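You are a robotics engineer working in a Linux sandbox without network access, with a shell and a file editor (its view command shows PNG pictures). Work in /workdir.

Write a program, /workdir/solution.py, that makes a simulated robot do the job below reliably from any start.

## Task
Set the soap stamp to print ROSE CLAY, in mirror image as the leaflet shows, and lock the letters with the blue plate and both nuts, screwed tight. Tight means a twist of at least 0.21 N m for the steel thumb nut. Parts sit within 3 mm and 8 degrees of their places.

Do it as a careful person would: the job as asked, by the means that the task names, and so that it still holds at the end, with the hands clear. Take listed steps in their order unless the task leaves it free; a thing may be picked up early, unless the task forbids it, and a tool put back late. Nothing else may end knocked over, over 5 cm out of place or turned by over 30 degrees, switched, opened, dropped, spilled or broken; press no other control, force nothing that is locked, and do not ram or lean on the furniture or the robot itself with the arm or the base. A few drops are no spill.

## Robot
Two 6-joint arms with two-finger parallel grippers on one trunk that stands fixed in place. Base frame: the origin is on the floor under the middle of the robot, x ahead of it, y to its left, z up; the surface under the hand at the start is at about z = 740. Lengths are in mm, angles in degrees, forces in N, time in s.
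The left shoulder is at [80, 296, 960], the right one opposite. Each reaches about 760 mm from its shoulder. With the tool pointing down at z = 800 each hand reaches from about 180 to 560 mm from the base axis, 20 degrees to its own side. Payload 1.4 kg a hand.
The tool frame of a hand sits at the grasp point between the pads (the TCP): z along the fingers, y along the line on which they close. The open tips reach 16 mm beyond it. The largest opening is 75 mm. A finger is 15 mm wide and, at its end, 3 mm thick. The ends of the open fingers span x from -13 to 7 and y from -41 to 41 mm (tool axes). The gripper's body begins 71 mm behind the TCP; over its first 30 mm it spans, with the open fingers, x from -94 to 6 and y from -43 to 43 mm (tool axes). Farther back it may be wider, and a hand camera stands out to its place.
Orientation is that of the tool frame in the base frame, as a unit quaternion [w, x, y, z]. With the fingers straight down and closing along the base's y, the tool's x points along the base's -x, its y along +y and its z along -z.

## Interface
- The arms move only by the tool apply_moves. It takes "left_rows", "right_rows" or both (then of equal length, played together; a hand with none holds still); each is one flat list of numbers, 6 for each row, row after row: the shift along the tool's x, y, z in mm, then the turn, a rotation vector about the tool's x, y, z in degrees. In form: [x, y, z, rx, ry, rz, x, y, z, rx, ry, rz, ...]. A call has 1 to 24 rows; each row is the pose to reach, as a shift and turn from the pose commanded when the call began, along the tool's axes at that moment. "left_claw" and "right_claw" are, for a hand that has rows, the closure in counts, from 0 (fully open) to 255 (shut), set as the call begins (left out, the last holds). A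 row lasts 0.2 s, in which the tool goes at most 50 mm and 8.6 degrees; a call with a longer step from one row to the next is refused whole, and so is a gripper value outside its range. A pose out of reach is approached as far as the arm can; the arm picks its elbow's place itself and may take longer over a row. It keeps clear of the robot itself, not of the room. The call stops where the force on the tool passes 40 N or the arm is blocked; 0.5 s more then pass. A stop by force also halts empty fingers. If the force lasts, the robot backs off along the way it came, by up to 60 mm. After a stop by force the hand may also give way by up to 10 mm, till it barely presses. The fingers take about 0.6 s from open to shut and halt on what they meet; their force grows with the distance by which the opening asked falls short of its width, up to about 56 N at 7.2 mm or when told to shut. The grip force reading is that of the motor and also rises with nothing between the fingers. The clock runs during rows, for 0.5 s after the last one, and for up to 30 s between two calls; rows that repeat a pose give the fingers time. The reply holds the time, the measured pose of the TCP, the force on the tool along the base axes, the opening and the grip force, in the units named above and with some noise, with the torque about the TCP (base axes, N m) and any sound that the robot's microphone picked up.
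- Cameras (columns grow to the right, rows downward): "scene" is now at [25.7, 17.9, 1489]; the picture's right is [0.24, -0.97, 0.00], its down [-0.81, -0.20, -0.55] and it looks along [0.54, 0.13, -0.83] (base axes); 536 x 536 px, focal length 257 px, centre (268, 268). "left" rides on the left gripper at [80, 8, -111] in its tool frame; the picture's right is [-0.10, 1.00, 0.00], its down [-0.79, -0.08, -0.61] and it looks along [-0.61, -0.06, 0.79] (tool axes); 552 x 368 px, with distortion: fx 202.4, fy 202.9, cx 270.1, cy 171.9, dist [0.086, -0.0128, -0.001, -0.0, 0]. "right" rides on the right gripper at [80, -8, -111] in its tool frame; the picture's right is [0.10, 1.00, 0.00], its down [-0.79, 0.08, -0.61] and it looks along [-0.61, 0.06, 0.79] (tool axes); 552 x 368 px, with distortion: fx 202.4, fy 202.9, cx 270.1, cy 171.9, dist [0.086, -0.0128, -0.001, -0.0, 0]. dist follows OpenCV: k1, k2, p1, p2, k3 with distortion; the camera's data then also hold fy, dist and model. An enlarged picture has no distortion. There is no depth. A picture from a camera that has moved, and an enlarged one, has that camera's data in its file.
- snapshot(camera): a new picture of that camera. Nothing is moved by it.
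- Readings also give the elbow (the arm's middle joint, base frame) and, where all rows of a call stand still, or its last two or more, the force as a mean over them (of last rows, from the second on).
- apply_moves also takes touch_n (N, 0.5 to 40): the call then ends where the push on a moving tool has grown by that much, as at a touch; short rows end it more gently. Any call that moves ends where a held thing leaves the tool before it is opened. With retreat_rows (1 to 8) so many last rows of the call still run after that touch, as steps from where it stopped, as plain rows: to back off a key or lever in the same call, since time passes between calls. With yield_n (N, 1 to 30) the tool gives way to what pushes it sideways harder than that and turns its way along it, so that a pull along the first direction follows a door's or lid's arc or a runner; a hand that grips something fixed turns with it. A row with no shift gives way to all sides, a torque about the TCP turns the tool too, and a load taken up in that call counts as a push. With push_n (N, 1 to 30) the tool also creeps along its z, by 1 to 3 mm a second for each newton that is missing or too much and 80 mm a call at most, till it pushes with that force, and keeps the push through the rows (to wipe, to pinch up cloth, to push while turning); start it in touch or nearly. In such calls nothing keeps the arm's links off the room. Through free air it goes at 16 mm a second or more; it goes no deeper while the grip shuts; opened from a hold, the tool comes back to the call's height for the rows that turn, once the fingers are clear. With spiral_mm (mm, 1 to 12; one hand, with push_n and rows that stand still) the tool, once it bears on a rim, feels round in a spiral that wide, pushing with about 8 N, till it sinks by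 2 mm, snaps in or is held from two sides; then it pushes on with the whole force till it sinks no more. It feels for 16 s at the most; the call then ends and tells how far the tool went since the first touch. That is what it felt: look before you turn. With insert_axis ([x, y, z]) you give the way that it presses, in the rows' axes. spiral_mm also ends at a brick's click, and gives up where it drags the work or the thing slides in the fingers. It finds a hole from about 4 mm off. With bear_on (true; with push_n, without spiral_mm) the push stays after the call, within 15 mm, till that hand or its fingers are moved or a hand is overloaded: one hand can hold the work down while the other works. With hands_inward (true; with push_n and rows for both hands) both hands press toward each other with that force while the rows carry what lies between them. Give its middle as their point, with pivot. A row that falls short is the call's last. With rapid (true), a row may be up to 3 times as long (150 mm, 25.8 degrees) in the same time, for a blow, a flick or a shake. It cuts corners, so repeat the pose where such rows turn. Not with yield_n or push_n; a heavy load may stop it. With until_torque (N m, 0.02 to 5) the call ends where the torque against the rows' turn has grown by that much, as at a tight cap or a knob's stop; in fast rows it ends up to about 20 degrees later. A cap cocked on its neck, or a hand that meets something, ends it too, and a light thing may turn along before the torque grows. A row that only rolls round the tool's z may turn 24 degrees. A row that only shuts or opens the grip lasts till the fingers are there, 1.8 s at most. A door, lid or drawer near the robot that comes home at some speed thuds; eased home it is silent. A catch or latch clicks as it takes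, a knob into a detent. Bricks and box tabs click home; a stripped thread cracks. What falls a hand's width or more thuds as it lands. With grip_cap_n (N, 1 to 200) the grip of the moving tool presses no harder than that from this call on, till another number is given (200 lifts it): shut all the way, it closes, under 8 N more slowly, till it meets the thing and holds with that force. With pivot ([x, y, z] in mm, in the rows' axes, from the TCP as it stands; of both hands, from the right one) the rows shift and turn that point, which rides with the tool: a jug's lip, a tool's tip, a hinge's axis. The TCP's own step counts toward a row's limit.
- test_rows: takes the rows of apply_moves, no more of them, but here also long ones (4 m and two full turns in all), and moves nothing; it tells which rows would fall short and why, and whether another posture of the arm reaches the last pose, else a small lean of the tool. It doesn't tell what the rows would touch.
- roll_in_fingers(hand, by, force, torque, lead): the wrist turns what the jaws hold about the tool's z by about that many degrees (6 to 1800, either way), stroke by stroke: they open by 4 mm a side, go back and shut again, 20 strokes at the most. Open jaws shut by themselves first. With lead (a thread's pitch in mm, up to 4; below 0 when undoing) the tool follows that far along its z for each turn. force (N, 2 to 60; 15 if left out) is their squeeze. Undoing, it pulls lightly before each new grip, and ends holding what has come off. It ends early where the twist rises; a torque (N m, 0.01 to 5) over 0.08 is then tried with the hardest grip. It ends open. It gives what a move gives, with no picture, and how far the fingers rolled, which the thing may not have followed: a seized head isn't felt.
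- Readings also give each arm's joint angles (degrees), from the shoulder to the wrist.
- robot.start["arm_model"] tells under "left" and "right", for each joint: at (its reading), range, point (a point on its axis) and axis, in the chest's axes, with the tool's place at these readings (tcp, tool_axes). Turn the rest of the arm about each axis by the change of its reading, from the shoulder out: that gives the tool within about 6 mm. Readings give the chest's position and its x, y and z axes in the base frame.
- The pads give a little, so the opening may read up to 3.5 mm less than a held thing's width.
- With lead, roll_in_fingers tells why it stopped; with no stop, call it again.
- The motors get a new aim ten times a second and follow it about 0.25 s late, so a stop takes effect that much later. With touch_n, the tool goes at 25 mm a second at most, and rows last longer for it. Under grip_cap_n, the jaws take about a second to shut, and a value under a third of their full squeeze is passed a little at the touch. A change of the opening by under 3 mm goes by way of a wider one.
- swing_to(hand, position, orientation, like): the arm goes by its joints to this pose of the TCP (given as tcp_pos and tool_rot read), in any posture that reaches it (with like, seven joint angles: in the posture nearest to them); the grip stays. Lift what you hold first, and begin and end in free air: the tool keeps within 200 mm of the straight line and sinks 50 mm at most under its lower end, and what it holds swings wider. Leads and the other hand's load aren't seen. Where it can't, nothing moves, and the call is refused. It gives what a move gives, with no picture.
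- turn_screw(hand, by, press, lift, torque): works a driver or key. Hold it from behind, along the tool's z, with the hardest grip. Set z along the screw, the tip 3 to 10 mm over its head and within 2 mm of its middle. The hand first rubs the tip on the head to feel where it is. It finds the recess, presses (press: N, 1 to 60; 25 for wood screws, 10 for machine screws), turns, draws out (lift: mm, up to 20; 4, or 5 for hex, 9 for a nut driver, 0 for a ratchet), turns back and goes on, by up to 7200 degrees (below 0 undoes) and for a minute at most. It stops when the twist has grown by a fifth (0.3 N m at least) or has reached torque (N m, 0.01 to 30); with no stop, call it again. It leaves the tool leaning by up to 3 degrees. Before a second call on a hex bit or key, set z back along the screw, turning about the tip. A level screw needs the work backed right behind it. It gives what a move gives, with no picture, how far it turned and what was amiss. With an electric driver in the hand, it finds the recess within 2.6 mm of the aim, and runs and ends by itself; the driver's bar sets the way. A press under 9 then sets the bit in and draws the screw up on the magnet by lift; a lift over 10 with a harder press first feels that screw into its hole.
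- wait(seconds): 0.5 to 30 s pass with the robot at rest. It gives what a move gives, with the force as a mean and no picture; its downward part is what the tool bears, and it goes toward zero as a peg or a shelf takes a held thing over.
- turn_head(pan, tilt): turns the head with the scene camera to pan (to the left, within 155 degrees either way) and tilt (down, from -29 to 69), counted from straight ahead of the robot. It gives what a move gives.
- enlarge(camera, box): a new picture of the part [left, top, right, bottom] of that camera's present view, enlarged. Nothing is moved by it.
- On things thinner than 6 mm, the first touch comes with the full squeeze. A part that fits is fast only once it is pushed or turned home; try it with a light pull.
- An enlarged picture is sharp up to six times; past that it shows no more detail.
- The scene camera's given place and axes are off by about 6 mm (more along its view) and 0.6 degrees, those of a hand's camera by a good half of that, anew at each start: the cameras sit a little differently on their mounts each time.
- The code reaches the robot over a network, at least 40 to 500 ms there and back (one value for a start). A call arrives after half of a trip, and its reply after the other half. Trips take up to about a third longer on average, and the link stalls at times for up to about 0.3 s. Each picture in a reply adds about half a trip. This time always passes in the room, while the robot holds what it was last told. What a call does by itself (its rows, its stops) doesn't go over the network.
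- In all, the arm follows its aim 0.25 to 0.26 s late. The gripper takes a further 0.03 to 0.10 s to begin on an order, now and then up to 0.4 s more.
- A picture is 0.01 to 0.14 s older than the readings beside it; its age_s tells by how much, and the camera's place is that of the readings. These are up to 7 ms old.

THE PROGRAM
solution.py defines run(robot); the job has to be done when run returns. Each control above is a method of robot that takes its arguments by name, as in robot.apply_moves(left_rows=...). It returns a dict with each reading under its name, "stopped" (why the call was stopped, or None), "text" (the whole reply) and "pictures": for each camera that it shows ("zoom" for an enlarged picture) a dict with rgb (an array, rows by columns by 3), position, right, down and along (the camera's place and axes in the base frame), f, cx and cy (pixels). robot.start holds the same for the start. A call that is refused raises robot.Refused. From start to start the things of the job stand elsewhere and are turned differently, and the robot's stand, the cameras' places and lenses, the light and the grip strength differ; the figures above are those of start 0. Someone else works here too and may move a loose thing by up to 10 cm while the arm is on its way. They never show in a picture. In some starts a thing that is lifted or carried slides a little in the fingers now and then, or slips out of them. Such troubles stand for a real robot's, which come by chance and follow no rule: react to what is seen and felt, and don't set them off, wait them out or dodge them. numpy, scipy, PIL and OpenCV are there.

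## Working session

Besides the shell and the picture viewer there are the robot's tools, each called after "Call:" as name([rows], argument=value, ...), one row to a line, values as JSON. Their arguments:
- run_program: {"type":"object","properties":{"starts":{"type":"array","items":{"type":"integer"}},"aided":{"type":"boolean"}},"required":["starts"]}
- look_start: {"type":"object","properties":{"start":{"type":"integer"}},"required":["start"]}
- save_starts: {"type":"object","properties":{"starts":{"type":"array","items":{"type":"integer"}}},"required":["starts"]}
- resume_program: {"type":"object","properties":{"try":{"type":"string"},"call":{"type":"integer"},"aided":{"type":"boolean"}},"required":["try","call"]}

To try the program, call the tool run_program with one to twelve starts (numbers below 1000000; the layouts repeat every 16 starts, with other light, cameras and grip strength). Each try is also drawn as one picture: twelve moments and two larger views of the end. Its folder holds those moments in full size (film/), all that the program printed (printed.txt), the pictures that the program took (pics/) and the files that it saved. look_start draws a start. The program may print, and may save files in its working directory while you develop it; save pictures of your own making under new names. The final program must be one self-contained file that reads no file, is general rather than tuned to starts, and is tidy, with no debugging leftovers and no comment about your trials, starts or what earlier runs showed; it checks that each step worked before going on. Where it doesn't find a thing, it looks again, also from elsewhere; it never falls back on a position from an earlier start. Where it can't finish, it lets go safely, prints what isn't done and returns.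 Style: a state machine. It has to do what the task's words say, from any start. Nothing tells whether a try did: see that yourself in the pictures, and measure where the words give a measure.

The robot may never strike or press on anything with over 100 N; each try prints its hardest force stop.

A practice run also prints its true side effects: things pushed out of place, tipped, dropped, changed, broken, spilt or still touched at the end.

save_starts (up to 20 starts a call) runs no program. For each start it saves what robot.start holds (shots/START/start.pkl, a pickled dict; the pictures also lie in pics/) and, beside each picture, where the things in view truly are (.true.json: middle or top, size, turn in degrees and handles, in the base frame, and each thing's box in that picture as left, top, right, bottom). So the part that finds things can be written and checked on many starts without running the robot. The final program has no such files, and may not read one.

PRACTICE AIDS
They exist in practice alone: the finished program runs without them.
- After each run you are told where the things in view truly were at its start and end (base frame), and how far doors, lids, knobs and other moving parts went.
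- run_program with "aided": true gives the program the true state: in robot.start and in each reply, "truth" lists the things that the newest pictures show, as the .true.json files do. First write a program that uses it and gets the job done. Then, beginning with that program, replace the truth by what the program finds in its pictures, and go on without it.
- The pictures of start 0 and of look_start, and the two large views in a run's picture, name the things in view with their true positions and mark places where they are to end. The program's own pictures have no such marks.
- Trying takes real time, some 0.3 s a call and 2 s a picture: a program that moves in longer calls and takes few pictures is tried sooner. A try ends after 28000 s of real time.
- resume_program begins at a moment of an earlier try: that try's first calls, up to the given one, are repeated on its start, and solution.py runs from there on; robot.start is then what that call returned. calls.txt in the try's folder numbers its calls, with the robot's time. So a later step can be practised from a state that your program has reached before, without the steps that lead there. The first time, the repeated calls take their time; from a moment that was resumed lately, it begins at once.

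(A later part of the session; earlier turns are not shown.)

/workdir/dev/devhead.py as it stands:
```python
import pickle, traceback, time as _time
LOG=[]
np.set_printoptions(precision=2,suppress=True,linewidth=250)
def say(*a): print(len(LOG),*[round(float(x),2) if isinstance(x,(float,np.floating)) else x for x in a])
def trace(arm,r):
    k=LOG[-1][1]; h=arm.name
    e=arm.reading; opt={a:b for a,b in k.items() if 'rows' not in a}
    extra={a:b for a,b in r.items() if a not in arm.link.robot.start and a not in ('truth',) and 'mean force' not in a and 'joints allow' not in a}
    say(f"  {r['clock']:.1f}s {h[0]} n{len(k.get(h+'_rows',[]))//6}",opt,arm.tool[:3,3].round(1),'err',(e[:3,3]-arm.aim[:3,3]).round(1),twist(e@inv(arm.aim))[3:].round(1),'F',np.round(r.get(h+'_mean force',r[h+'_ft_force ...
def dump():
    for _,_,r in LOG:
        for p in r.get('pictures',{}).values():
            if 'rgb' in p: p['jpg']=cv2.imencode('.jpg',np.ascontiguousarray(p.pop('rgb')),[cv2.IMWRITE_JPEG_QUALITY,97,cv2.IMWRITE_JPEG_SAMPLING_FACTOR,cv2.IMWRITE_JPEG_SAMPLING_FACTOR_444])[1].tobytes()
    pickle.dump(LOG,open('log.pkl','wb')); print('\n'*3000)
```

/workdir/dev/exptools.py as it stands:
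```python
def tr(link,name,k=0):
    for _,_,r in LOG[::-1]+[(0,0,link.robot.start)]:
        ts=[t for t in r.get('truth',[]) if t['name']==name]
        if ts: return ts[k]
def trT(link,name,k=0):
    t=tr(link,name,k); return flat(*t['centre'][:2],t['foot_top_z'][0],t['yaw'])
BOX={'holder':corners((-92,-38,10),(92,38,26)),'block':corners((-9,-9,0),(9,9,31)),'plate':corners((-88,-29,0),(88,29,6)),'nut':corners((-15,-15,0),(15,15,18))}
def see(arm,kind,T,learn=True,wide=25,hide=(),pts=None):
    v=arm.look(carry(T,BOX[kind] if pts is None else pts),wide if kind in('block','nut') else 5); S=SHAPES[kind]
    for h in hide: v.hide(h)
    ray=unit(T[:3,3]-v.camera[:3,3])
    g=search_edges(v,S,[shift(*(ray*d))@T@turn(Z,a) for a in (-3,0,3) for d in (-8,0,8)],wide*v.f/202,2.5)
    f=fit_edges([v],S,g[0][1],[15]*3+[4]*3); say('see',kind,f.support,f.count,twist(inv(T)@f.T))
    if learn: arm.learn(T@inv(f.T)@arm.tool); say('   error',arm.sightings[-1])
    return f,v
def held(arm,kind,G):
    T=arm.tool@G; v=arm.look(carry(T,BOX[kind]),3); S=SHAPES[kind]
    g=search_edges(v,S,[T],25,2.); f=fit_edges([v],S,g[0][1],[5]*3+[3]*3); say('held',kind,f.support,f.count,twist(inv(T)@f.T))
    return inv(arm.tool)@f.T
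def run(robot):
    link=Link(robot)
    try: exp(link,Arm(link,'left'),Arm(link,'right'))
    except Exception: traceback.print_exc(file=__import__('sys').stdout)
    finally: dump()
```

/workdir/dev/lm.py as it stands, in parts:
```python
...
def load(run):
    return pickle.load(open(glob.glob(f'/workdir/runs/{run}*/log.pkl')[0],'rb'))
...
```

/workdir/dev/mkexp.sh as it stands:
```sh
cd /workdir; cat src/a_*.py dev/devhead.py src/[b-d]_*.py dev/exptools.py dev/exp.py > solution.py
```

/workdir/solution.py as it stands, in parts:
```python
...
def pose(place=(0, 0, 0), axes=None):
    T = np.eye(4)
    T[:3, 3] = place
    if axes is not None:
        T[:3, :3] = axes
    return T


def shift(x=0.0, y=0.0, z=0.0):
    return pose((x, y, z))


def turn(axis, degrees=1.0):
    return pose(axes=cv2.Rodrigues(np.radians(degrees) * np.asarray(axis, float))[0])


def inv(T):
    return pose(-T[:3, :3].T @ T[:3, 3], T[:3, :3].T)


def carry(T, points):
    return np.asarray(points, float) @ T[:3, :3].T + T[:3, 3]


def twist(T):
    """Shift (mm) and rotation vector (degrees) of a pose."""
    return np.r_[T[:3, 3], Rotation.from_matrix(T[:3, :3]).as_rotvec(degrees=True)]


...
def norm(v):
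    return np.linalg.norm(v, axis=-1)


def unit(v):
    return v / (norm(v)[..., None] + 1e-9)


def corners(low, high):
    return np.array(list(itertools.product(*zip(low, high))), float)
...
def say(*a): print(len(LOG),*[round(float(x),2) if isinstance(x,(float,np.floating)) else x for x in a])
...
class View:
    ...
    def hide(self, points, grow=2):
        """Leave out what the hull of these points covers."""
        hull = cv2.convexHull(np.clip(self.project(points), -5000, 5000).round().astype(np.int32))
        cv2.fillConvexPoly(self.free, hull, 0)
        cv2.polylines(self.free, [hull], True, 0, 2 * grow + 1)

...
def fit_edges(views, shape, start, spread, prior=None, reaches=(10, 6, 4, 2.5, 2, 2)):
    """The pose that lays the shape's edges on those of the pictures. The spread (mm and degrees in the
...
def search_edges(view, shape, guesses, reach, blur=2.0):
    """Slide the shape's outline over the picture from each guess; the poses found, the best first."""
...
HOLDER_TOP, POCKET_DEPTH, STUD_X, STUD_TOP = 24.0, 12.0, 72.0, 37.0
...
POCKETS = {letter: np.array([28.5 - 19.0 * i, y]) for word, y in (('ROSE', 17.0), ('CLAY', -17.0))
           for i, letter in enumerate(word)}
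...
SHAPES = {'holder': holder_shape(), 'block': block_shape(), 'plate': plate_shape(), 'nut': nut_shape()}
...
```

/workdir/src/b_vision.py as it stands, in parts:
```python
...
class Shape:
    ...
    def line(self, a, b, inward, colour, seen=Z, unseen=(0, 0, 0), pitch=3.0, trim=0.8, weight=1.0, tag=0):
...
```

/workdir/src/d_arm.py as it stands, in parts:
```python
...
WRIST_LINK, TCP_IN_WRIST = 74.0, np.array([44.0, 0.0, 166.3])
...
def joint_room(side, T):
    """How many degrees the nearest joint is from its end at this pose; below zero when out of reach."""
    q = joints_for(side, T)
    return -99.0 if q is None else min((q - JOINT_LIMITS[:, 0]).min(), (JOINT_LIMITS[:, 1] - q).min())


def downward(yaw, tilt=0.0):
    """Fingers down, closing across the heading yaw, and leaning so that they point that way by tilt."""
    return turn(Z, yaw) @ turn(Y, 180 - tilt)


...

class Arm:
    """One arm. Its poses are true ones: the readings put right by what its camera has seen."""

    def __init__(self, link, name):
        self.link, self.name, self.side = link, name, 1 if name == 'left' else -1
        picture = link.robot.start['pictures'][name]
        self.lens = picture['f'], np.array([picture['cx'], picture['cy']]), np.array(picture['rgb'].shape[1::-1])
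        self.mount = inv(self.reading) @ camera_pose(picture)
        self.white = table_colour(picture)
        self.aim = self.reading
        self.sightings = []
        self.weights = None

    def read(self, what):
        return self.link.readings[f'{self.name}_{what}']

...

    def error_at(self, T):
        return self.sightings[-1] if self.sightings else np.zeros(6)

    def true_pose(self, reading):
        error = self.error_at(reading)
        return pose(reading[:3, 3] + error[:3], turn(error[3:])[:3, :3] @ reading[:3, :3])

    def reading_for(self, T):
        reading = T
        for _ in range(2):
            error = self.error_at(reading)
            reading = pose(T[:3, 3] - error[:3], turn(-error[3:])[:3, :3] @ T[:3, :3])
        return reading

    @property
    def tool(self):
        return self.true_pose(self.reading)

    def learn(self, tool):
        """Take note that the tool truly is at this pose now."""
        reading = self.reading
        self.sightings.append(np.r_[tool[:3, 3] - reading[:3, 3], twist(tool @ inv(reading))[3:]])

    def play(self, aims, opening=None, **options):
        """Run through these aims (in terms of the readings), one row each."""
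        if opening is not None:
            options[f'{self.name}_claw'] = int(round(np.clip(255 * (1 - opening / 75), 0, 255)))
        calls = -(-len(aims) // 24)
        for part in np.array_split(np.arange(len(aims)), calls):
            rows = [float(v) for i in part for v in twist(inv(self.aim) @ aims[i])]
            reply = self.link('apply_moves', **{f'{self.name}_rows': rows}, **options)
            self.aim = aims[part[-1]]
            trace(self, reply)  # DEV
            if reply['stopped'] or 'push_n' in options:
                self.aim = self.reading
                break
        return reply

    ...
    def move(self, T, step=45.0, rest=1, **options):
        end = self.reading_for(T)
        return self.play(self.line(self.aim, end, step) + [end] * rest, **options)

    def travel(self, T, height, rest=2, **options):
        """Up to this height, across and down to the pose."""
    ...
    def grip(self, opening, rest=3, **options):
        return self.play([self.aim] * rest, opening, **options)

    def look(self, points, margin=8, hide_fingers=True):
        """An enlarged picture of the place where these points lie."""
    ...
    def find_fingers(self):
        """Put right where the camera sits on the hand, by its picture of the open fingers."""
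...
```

View /workdir/start0/pics/000_scene.png

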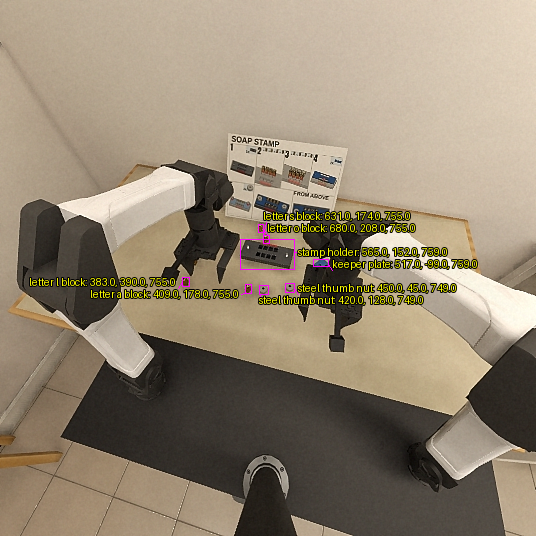

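```bash
cd /workdir && nproc && free -g && ls runs/009_start1 runs/009_start1/film shots/0 shots/0/pics && cat runs/009_start1/printed.txt | grep -v '^$' | cut -c1-260 | head -70; python3 - <<'E'
import json
t=json.load(open('/workdir/shots/0/pics/000_scene.true.json'))
print(json.dumps(t)[:3000])
E
```

```text
2
               total        used        free      shared  buff/cache   available
Mem:               3           0           3           0           0           3
Swap:              0           0           0
runs/009_start1:
calls.txt
film
film.png
log.pkl
pics
printed.txt
solution.py

runs/009_start1/film:
00_0s.png
01_6s.png
02_6s.png
03_12s.png
04_17s.png
05_23s.png
06_23s.png
07_27s.png
08_32s.png
09_32s.png
10_32s.png
11_32s.png

shots/0:
pics
start.pkl

shots/0/pics:
000_left.json
000_left.png
000_left.true.json
000_right.json
000_right.png
000_right.true.json
000_scene.json
000_scene.png
000_scene.true.json
1   3.0s r n12 {} [ 251.3 -480.5  957.8] err [ 1.3 -0.5 -2.2] [-0.3  0.3 -0.1] F [ 2.6 -2.   1. ] op 75.1  
2 fingers left [ 2.24 -4.74 -5.67 -0.01  0.    0.01] 0.94
3   5.5s l n8 {'left_claw': 255} [409.2 133.2 805.9] err [ 1.6 -0.3  0.9] [-0.1  0.   0.3] F [0.6 0.  1.1] op 0.0  
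4 see holder 0.77 170 [ 1.41 -0.9  -0.04  0.79 -2.26 -0.81]
4    error [-1.5  -0.66  2.07  0.06 -2.4   0.81]
5   6.8s l n2 {} [407.7 132.9 788.1] err [ 0.2 -0.6  0.1] [-0.   0.1  0.2] F [-1.6  0.8  0.8] op 0.0  
6 see holder 0.77 165 [ 0.67 -1.14  0.52  0.21  0.03  0.41]
6    error [-1.37 -2.47  1.51  0.25 -2.43  0.4 ]
7   8.8s l n12 {'touch_n': 4} [407.6 131.8 783.3] err [ 0.1 -1.7 11.3] [ 0.3 -0.  -0.3] F [ 1.  -0.7 -0.8] op 0.0 stopped in row 6 (left hand): the force on the tool changed by as much as was asked; the commanded pose now lies on the row's line, as far along a
 0.0]
right_opening: 75.1
right_grip_force: 0.1
right_joint angles: [-37.2, 5.5, 0.0, 103.9, 70.6, 90.5, -37.1]
right_elbow: [96.0, -326.9, 1223.0]
left joints allow a turn about the tool's z of: [130.0, -110.0]
chest position: [-0.0, -0.0, 960.1]
chest axes: [[1.0, 0.0, 0.0], [0.0, 1.0, 0.0], [0.0, 0.0, 1.0]]
head pan, tilt: [2.7, 60.0]
stopped in row 6 (left hand): the force on the tool changed by as much as was asked; the commanded pose now lies on the row's line, as far along as the tool got
8 see holder 0.75 166 [-0.13  0.43  0.07 -0.1   0.02 -0.08]
8    error [-1.3  -1.89  1.43  0.17 -2.38  0.48]
8 tool in holder [-50.49   1.04  43.23]
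9   10.3s l n4 {} [406.6 132.8 804.8] err [-1.  -0.7 -0.2] [-0.1  0.2 -0.2] F [ 0.4 -0.4 -1.7] op 0.0  
10   11.8s l n4 {} [406.6 132.8 804.8] err [-1.  -0.7 -0.2] [-0.1  0.2 -0.2] F [ 0.6 -0.2 -0.8] op 0.0  
11   16.0s l n18 {'left_claw': 207} [355.  132.5 796. ] err [0.5 0.6 3.3] [-0.5  0.  -0. ] F [-0.6  0.9  1. ] op 13.9  
12 see holder 0.88 198 [ 1.49 -0.11 -1.33 -0.52 -0.23 -0.05]
12    error [ 0.04 -1.9   2.92 -0.39 -2.44  0.54]
13   17.4s l n3 {} [355.  132.  787.9] err [0.6 0.1 4.2] [-0.4 -0.2  0.1] F [-0.6  0.5  1.9] op 13.9  
14 see holder 0.89 186 [-0.23 -0.37  0.2   0.06  0.08  0.05]
14    error [-0.26 -2.24  2.71 -0.31 -2.38  0.49]
14 off [ -3.72  -0.35 -14.5    0.17   0.25  -0.1 ]
15   19.1s l n5 {'touch_n': 10} [355.8 131.5 778.7] err [ 1.4 -0.5  6. ] [-0.3 -0.1  0.2] F [-0.1  0.   1.3] op 13.9  
16   20.5s l n3 {'left_claw': 255} [354.4 131.9 778.8] err [-0.  -0.1  6.1] [-0.5  0.   0.2] F [ 1.3 -1.3  1.7] op 3.8  
17 see holder 0.89 167 [ 0.3  -0.51 -0.38  0.06  0.48 -0.15]
18   23.1s l n9 {} [353.3 132.2 779.7] err [ -1.1   0.2 -18. ] [-0.3  0.3  0.2] F [  1.2  -0.3 -14.6] op 3.8  
18 {'name': 'stamp holder', 'centre': [360.0, 149.0, 759.0], 'size': [184.0, 76.0, 37.0], 'yaw': 162.0, 'tilt': 0, 'foot_top_z': [740.0, 777.0]}
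19 clock: 24.6
left_tcp_pos: [353.6, 134.4, 777.0]
left_tool_rot: [0.087, -0.579, 0.806, 0.09]
left_ft_force: [0.8, -0.3, -13.1]
left_mean force: [1.06, -0.44, -13.63]
left_wrist_torque: [-0.05, 0.03, -0.04]
left_opening: 3.8
left_grip_force: 57.9
left_
20 see holder 0.33 117 [-4.33 -3.21  4.31  0.41  0.95  2.86]
21   26.8s l n10 {} [315.8  75.1 782.1] err [ 21.4  53.1 -15.6] [ 7.6 -2.   0.9] F [ 4.9  5.8 -9.2] op 3.8  {'left hand out of reach, approached as far as the arm can': 'row 7 (row 7: joint 6 at its end (1 is at the shoulder); short by 18.0 mm and 0.0 degrees)
22 {'name': 'stamp holder', 'centre': [326.0, 96.0, 759.0], 'size': [184.0, 76.0, 37.0], 'yaw': 162.0, 'tilt': 0, 'foot_top_z': [740.0, 777.0]}
23   29.4s l n9 {} [316.6  73.8 780.9] err [22.2 51.8  8.2] [ 7.4 -2.2  1. ] F [4.7 6.6 5.2] op 3.8  
24   30.7s l n3 {'left_claw': 207} [314.7  70.5 780.4] err [20.3 48.5  7.7] [ 6.6 -1.7  0.9] F [3.  6.4 4.6] op 14.5  
25   31.9s l n3 {} [306.8  37.4 854.1] err [12.4 15.4  1.4] [-0.  -0.6 -0.4] F [ 1.3 -0.4  0.5] op 13.9  
26 {'name': 'stamp holder', 'centre': [326.0, 96.0, 759.0], 'size': [184.0, 76.0, 37.0], 'yaw': 162.0, 'tilt': 0, 'foot_top_z': [740.0, 777.0]}
{"time_s": 0.0, "things": [{"name": "stamp holder", "centre": [565.0, 152.0, 759.0], "size": [184.0, 76.0, 37.0], "yaw": 90.0, "tilt": 0, "foot_top_z": [740.0, 777.0], "box": [240, 239, 294, 269]}, {"name": "letter r block", "centre": [550.0, 373.0, 755.0], "size": [14.0, 18.0, 31.0], "yaw": -109.0, "tilt": 0, "foot_top_z": [740.0, 771.0]}, {"name": "letter o block", "centre": [680.0, 208.0, 755.0], "size": [14.0, 18.0, 31.0], "yaw": 131.0, "tilt": 0, "foot_top_z": [740.0, 771.0], "box": [258, 224, 263, 232]}, {"name": "letter s block", "centre": [631.0, 174.0, 755.0], "size": [14.0, 18.0, 31.0], "yaw":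 50.0, "tilt": 0, "foot_top_z": [740.0, 771.0], "box": [263, 235, 269, 243]}, {"name": "letter e block", "centre": [510.0, 340.0, 755.0], "size": [14.0, 18.0, 31.0], "yaw": -8.0, "tilt": 0, "foot_top_z": [740.0, 771.0]}, {"name": "letter c block", "centre": [556.0, 308.0, 755.0], "size": [14.0, 18.0, 31.0], "yaw": 47.0, "tilt": 0, "foot_top_z": [740.0, 771.0]}, {"name": "letter l block", "centre": [383.0, 390.0, 755.0], "size": [14.0, 18.0, 31.0], "yaw": -76.0, "tilt": 0, "foot_top_z": [740.0, 771.0], "box": [182, 277, 189, 286]}, {"name": "letter a block", "centre": [409.0, 178.0, 755.0], "size": [14.0, 18.0, 31.0], "yaw": 66.0, "tilt": 0, "foot_top_z": [740.0, 771.0], "box": [245, 284, 251, 293]}, {"name": "letter y block", "centre": [665.0, 18.0, 755.0], "size": [14.0, 18.0, 31.0], "yaw": -50.0, "tilt": 0, "foot_top_z": [740.0, 771.0]}, {"name": "keeper plate", "centre": [517.0, -99.0, 759.0], "size": [176.0, 58.0, 6.0], "yaw": -124.0, "tilt": 0, "foot_top_z": [756.0, 762.0], "box": [313, 259, 328, 266]}, {"name": "steel thumb nut", "centre": [420.0, 128.0, 749.0], "size": [29.0, 29.0, 18.0], "yaw": -55.0, "tilt": 0, "foot_top_z": [740.0, 758.0], "box": [259, 285, 268, 294]}, {"name": "steel thumb nut", "centre": [450.0, 45.0, 749.0], "size": [29.0, 29.0, 18.0], "yaw": -165.0, "tilt": 0, "foot_top_z": [740.0, 758.0], "box": [285, 283, 294, 292]}, {"name": "letter k block", "centre": [468.0, 395.0, 755.0], "size": [14.0, 18.0, 31.0], "yaw": -90.0, "tilt": 0, "foot_top_z": [740.0, 771.0]}, {"name": "plate rest", "centre": [517.0, -99.0, 748.0], "size": [112.0, 72.0, 16.0], "yaw": -124.0, "tilt": 0, "foot_top_z": [740.0, 756.0]}, {"name": "letter t block", "centre": [598.0, 395.0, 755.0], "size": [14.0, 18.0, 31.0], "yaw": -90.0, "tilt": 0, "foot_top_z": [740.0, 771.0]}]}
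```

```bash
cd /workdir && python3 - <<'E'
import json,numpy as np
from PIL import Image, ImageDraw
import glob
W=420;H=330
M=Image.new('RGB',(W*4,H*4),'white')
allL={}
for s in range(16):
    th={}
    for f in glob.glob(f'shots/{s}/pics/*.true.json'):
        for t in json.load(open(f))['things']:
            th[(t['name'],tuple(t['centre']))]=t
    allL[s]=list(th.values())
    d=ImageDraw.Draw(M); ox,oy=(s%4)*W,(s//4)*H
    k=.42
    P=lambda x,y:(ox+W/2-y*k, oy+H-(x-20)*k)
    d.rectangle([ox,oy,ox+W-1,oy+H-1],outline='gray')
    d.text((ox+3,oy+3),str(s)+' n=%d'%len(th),fill='black')
    for side in (1,-1):
        for r,c in ((486,(200,255,200)),(612,(255,220,220))):
            pts=[P(60+r*np.cos(a),300*side+r*np.sin(a)) for a in np.linspace(-1.6,1.6,60)]
            pts=[p for p in pts if ox<p[0]<ox+W]
            d.line(pts,fill=c)
    for t in th.values():
        c=np.array(t['centre'][:2]);a=np.radians(t['yaw']);R=np.array([[np.cos(a),-np.sin(a)],[np.sin(a),np.cos(a)]])
        sx,sy=np.array(t['size'][:2])/2
        pts=[P(*(c+R@np.array(v))) for v in ((sx,sy),(-sx,sy),(-sx,-sy),(sx,-sy),(sx,sy))]
        n=t['name']
        col='blue' if 'keeper' in n else 'gray' if 'nut' in n else 'orange' if 'letter' in n else 'brown' if 'rest' in n else 'black'
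        d.line(pts,fill=col)
        if 'holder' in n: d.line([P(*(c+R@np.array(v))) for v in ((30,-35),(-30,-35))],fill='red',width=3)
        if 'letter' in n: d.text(np.array(P(*c))+(5,-5),n.split()[1].upper(),fill='black')
M.save('/tmp/a.png')
json.dump(allL,open('dev/layouts.json','w'))
E
```

```text
(no output)
```

View /tmp/a.png

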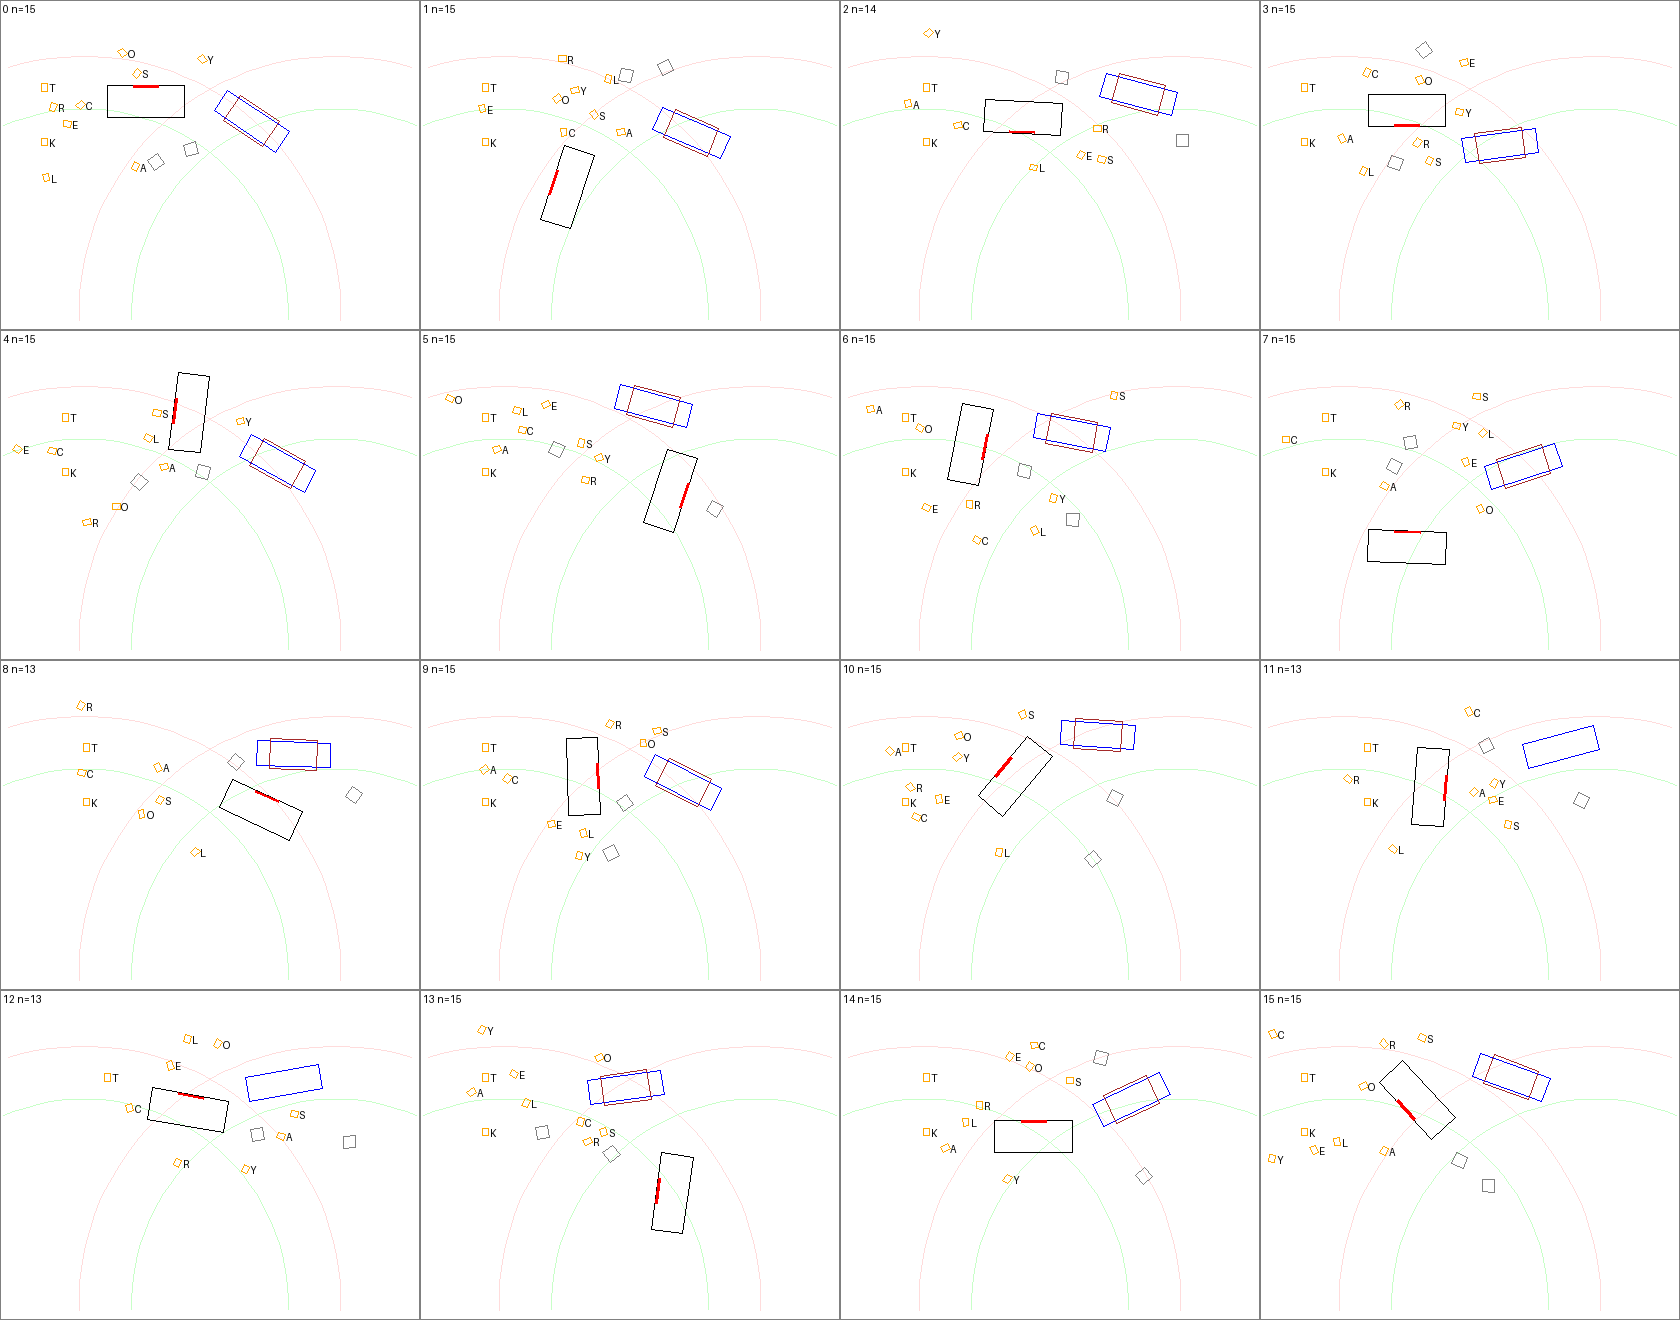

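View /workdir/runs/009_start1/film.png

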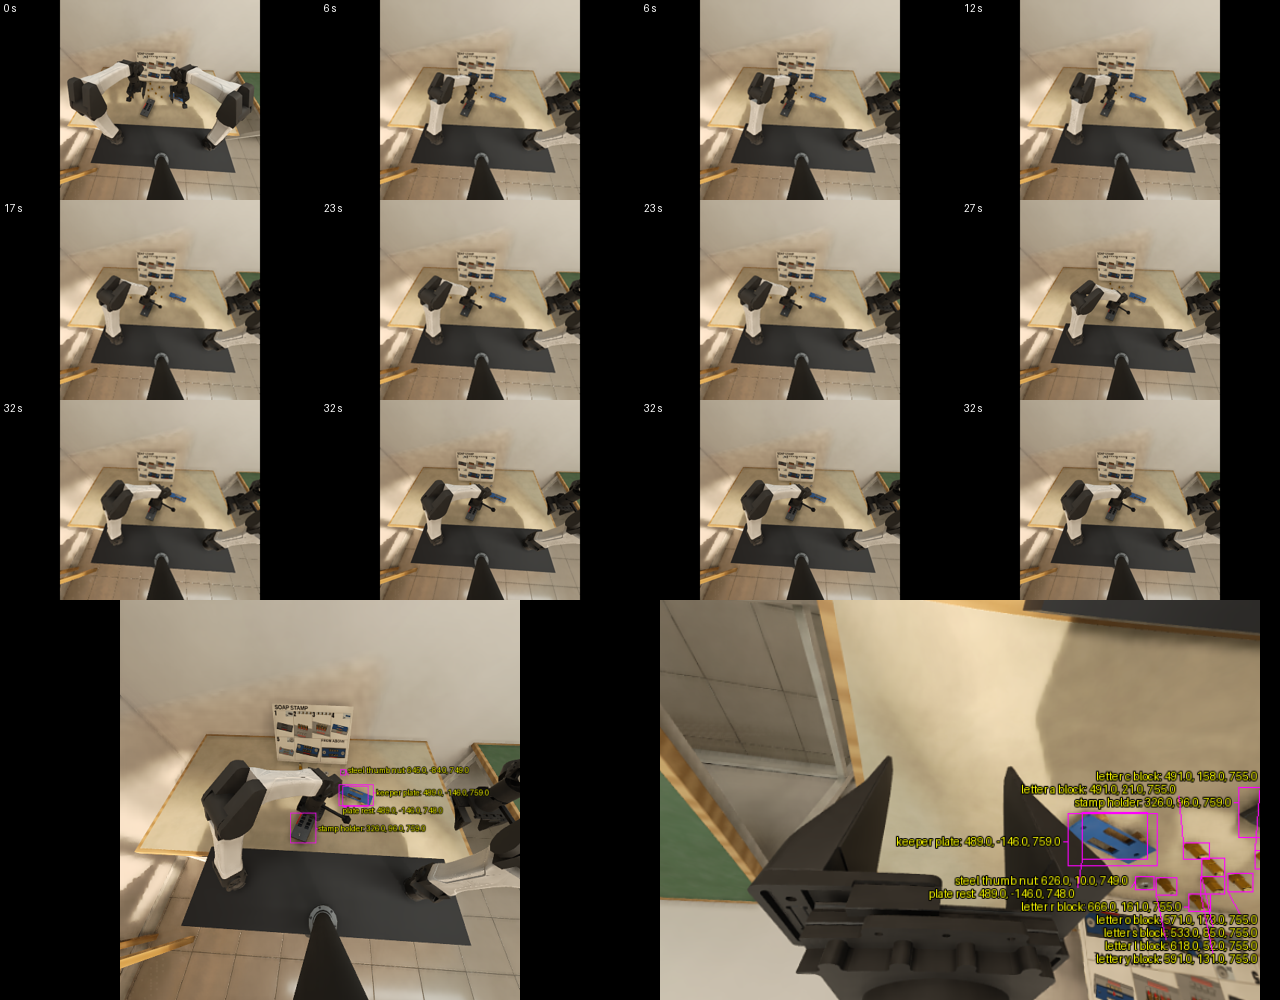

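```bash
cd /workdir && python3 - <<'E'
s=open('src/d_arm.py').read()
a=s.index("    def error_at(self, T):"); b=s.index("    def play(self")
s=s[:a]+'''    def true_pose(self, reading):
        error = self.errors.at(reading)
        return pose(reading[:3, 3] + error[:3], turn(error[3:])[:3, :3] @ reading[:3, :3])

    def reading_for(self, T):
        reading = T
        for _ in range(3):
            error = self.errors.at(reading)
            reading = pose(T[:3, 3] - error[:3], turn(-error[3:])[:3, :3] @ T[:3, :3])
        return reading

    @property
    def tool(self):
        return self.true_pose(self.reading)

    def learn(self, fit, known, doubt):
        """A part seen at the fit's pose is known to lie elsewhere, give or take the doubt along its axes."""
        reading, tool = self.reading, known @ inv(fit.T) @ self.tool
        axes, lever = known[:3, :3], tool[:3, 3] - known[:3, 3]
        effect = np.block([[axes, np.radians(np.cross(axes.T, lever).T)], [np.zeros((3, 3)), axes]])
        spread = 4 * np.linalg.inv(fit.information + 1e-3 * np.eye(6)) + np.diag(np.square(doubt))
        say('   innovation', np.r_[tool[:3, 3] - self.tool[:3, 3], twist(tool @ inv(self.tool))[3:]])  # DEV
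        self.errors.add(reading, np.r_[tool[:3, 3] - reading[:3, 3], twist(tool @ inv(reading))[3:]],
                        effect @ spread @ effect.T)

'''+s[b:]
s=s.replace("""        self.sightings = []
        self.weights = None
""","""        self.errors = Errors(self.side)
""")
s=s.replace('''class Arm:''','''class Errors:
    """How far the tool truly lies from its reading: a Gaussian process over offsets of the joints, of the
    base and of the hand, and a rest that changes slowly from pose to pose."""

    def __init__(self, side):
        self.side, self.seen, self.weights = side, [], None

    def features(self, T):
        wrist = T[:3, 3] - T[:3, :3] @ TCP_IN_WRIST
        out = unit((wrist - (60, 300 * self.side, 0)) * (1, 1, 0))
        across = np.cross(Z, out)
        link = unit(T[:3, 2] - across * (T[:3, 2] @ across))
        shoulder = np.array([60, 300 * self.side, 960])
        hinges = ((Z, shoulder, .8), (across, shoulder, .8), (across, shoulder + 264 * Z, .8),
                  (across, wrist - WRIST_LINK * link, 2), (np.cross(across, link), wrist, 2), (T[:3, 2], wrist, 2))
        columns = [size * np.r_[np.radians(np.cross(axis, T[:3, 3] - at)), axis] for axis, at, size in hinges]
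        for axes, mm, degrees in ((np.eye(3), 5, .4), (T[:3, :3].T, 1.5, .5), ((out, across, Z), 5, 1.5)):
            columns += [np.r_[mm * a, 0, 0, 0] for a in axes] + [np.r_[0, 0, 0, degrees * a] for a in axes]
        return np.array(columns).T, np.r_[T[:3, 3] / 120, T[:3, :3].ravel() / 1.2]

    @staticmethod
    def kernel(a, b):
        return a[0] @ b[0].T + np.exp(-.5 * np.sum((a[1] - b[1]) ** 2)) * np.diag([4, 4, 2.5, .2, .2, .2])

    def add(self, reading, error, spread):
        self.seen = self.seen[-59:] + [(self.features(reading), error, spread)]
        K = np.block([[self.kernel(a[0], b[0]) + (a[2] if a is b else 0) for b in self.seen] for a in self.seen])
        self.weights = np.linalg.solve(K, np.concatenate([s[1] for s in self.seen])).reshape(-1, 6)

    def at(self, reading):
        here = self.features(reading)
        return sum((self.kernel(here, s[0]) @ w for s, w in zip(self.seen, self.weights)), np.zeros(6)) \\
            if self.seen else np.zeros(6)


class Arm:''')
open('src/d_arm.py','w').write(s)
s=open('dev/exptools.py').read()
s=s.replace("if learn: arm.learn(T@inv(f.T)@arm.tool); say('   error',arm.sightings[-1])","""rel=inv(arm.tool)@f.T
    if learn: arm.learn(f,T,[.7,.7,.5,.2,.2,.3 if kind!='nut' else 99]); say('   error',arm.errors.at(arm.reading))
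    f.rel=rel""")
s=s.replace("def run(robot):","""def settle(arm,T,n=2,tol=1.0,gain=.8):
    want=arm.reading_for(T)
    for i in range(n):
        d=want[:3,3]-arm.reading[:3,3]
        if norm(d)<tol: break
        A=pose(arm.aim[:3,3]+gain*d,want[:3,:3]); arm.play(arm.line(arm.aim,A)+[A])
def both(arm,H,G,hide=()):
    B=arm.tool@G
    v=arm.look(np.vstack([carry(H,corners((-45,-38,24),(45,38,26))),carry(B,BOX['block'])]),3)
    g=search_edges(v,SHAPES['block'],[B],10,1.5); fb=fit_edges([v],SHAPES['block'],g[0][1],[2,1,2,1,2,1],prior=B)
    v.hide(carry(fb.T,corners((-7,-9,0),(7,9,31))))
    for h in hide: v.hide(h)
    g=search_edges(v,SHAPES['holder'],[H],30,2); fh=fit_edges([v],SHAPES['holder'],g[0][1],[15]*3+[4]*3)
    rel=inv(fh.T)@fb.T; G2=inv(arm.tool)@fb.T
    arm.learn(fh,H,[.3,.3,.3,.2,.2,.2])
    say('both',fb.support,fh.support,'G',twist(inv(G)@G2))
    return rel,G2,fh,fb
def run(robot):""")
open('dev/exptools.py','w').write(s)
E
cat > dev/exp.py <<'E'
def grasp_in_block(yaw,tilt,overlap=13):
    return shift(0,0,30.5-overlap)@downward(yaw,tilt)@shift(-1,0,-16)
def exp(link,L,R):
    R.travel(shift(250,-480,960)@downward(0),950)
    L.find_fingers()
    H=trT(link,'stamp holder'); B=trT(link,'letter c block')
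    P=H@shift(*POCKETS['C'],HOLDER_TOP)
    best=max(((min(joint_room(1,B@g),joint_room(1,P@g)),i,g) for i,g in enumerate([grasp_in_block(y,10) for y in (0,180)])))
    say('room',best[0],best[1]); g=best[2]
    L.travel(shift(z=45)@B@g,860,opening=36); f,v=see(L,'block',B)
    L.move(shift(z=16)@B@g,rest=2); f,v=see(L,'block',B,wide=8)
    L.move(B@g,step=8,rest=2); settle(L,B@g); f,v=see(L,'block',B,wide=8)
    G=f.rel
    L.grip(0); L.move(shift(z=60)@B@g,step=20); G=held(L,'block',G); say('G',twist(g@G))
    L.travel(shift(z=15)@P@inv(G),850)
    rel,G,fh,fb=both(L,H,G)
    for off in ((0,0),(1.5,0),(0,1.5),(3,0),(0,-3),(-2,2)):
        say('=== offset',off)
        T=P@shift(*off,4)@inv(G)
        L.move(T,rest=2); settle(L,T,2,.7)
        rel,G,fh,fb=both(L,H,G); say('block in pocket',twist(inv(P)@H@rel))
        A=shift(z=-18)@L.aim
        r=L.play(L.line(L.aim,A,2)+[A],touch_n=5)
        rel,G,fh,fb=both(L,H,G); t=twist(inv(P)@H@rel); say('block in pocket',t)
        if t[2]>-5:
            ax=L.tool[:3,:3].T@-Z
            r=L.play([L.aim]*3,push_n=10,spiral_mm=5,insert_axis=[float(a) for a in ax]); print(r['text'][r['text'].find('head pan'):])
            rel,G,fh,fb=both(L,H,G); t=twist(inv(P)@H@rel); say('block in pocket',t)
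        if off==(-2,2): break
        A=shift(z=26)@L.reading; L.play(L.line(L.aim,A,8)+[A])
    L.grip(20); rel,G,fh,fb=both(L,H,G); t=twist(inv(P)@H@rel); say('block in pocket',t)
    L.move(shift(z=30)@L.tool); see(L,'holder',H)
    link('snapshot',camera='scene'); say(tr(link,'letter c block'))
E
sh dev/mkexp.sh; python3 -c "import ast;ast.parse(open('solution.py').read())"
```

```text
(no output)
```

Call:
run_program(starts=[1], aided=true)

```text
start 1: the program ran to its end; ended at 140 s after 70 calls; force stops 0; side effects: none; picture: runs/010_start1/film.png
truly, at the start (base frame, mm): stamp holder middle [360.0, 149.0, 759.0], turned 162.0 degrees; letter r block middle [666.0, 161.0, 755.0], turned -1.0 degrees; letter o block middle [571.0, 173.0, 755.0], turned 37.0 degrees; letter s block middle [533.0, 85.0, 755.0], turned -53.0 degrees; letter e block middle [547.0, 352.0, 755.0], turned -78.0 degrees; letter c block middle [491.0, 158.0, 755.0], turned -85.0 degrees; letter l block middle [618.0, 52.0, 755.0], turned -103.0 degrees; letter a block middle [491.0, 21.0, 755.0], turned -171.0 degrees; letter y block middle [591.0, 131.0, 755.0], turned -169.0 degrees; keeper plate middle [489.0, -146.0, 759.0], turned -113.0 degrees; steel thumb nut middle [626.0, 10.0, 749.0], turned -102.0 degrees; steel thumb nut middle [645.0, -84.0, 749.0], turned 116.0 degrees; plate rest middle [489.0, -146.0, 748.0], turned -113.0 degrees; letter k block middle [468.0, 345.0, 755.0], turned -90.0 degrees; letter t block middle [598.0, 345.0, 755.0], turned -90.0 degrees
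truly, at the end (base frame, mm): stamp holder middle [360.0, 149.0, 759.0], turned 162.0 degrees; letter r block middle [666.0, 161.0, 755.0], turned -1.0 degrees; letter o block middle [571.0, 173.0, 755.0], turned 37.0 degrees; letter s block middle [533.0, 85.0, 755.0], turned -53.0 degrees; letter e block middle [547.0, 352.0, 755.0], turned -78.0 degrees; letter c block middle [338.0, 174.0, 766.0], turned 162.0 degrees; letter l block middle [618.0, 52.0, 755.0], turned -103.0 degrees; letter a block middle [491.0, 21.0, 755.0], turned -171.0 degrees; letter y block middle [591.0, 131.0, 755.0], turned -169.0 degrees; keeper plate middle [489.0, -146.0, 759.0], turned -113.0 degrees; steel thumb nut middle [626.0, 10.0, 749.0], turned -102.0 degrees; steel thumb nut middle [645.0, -84.0, 749.0], turned 116.0 degrees; letter k block middle [468.0, 345.0, 755.0], turned -90.0 degrees; plate rest middle [489.0, -146.0, 748.0], turned -113.0 degrees
```

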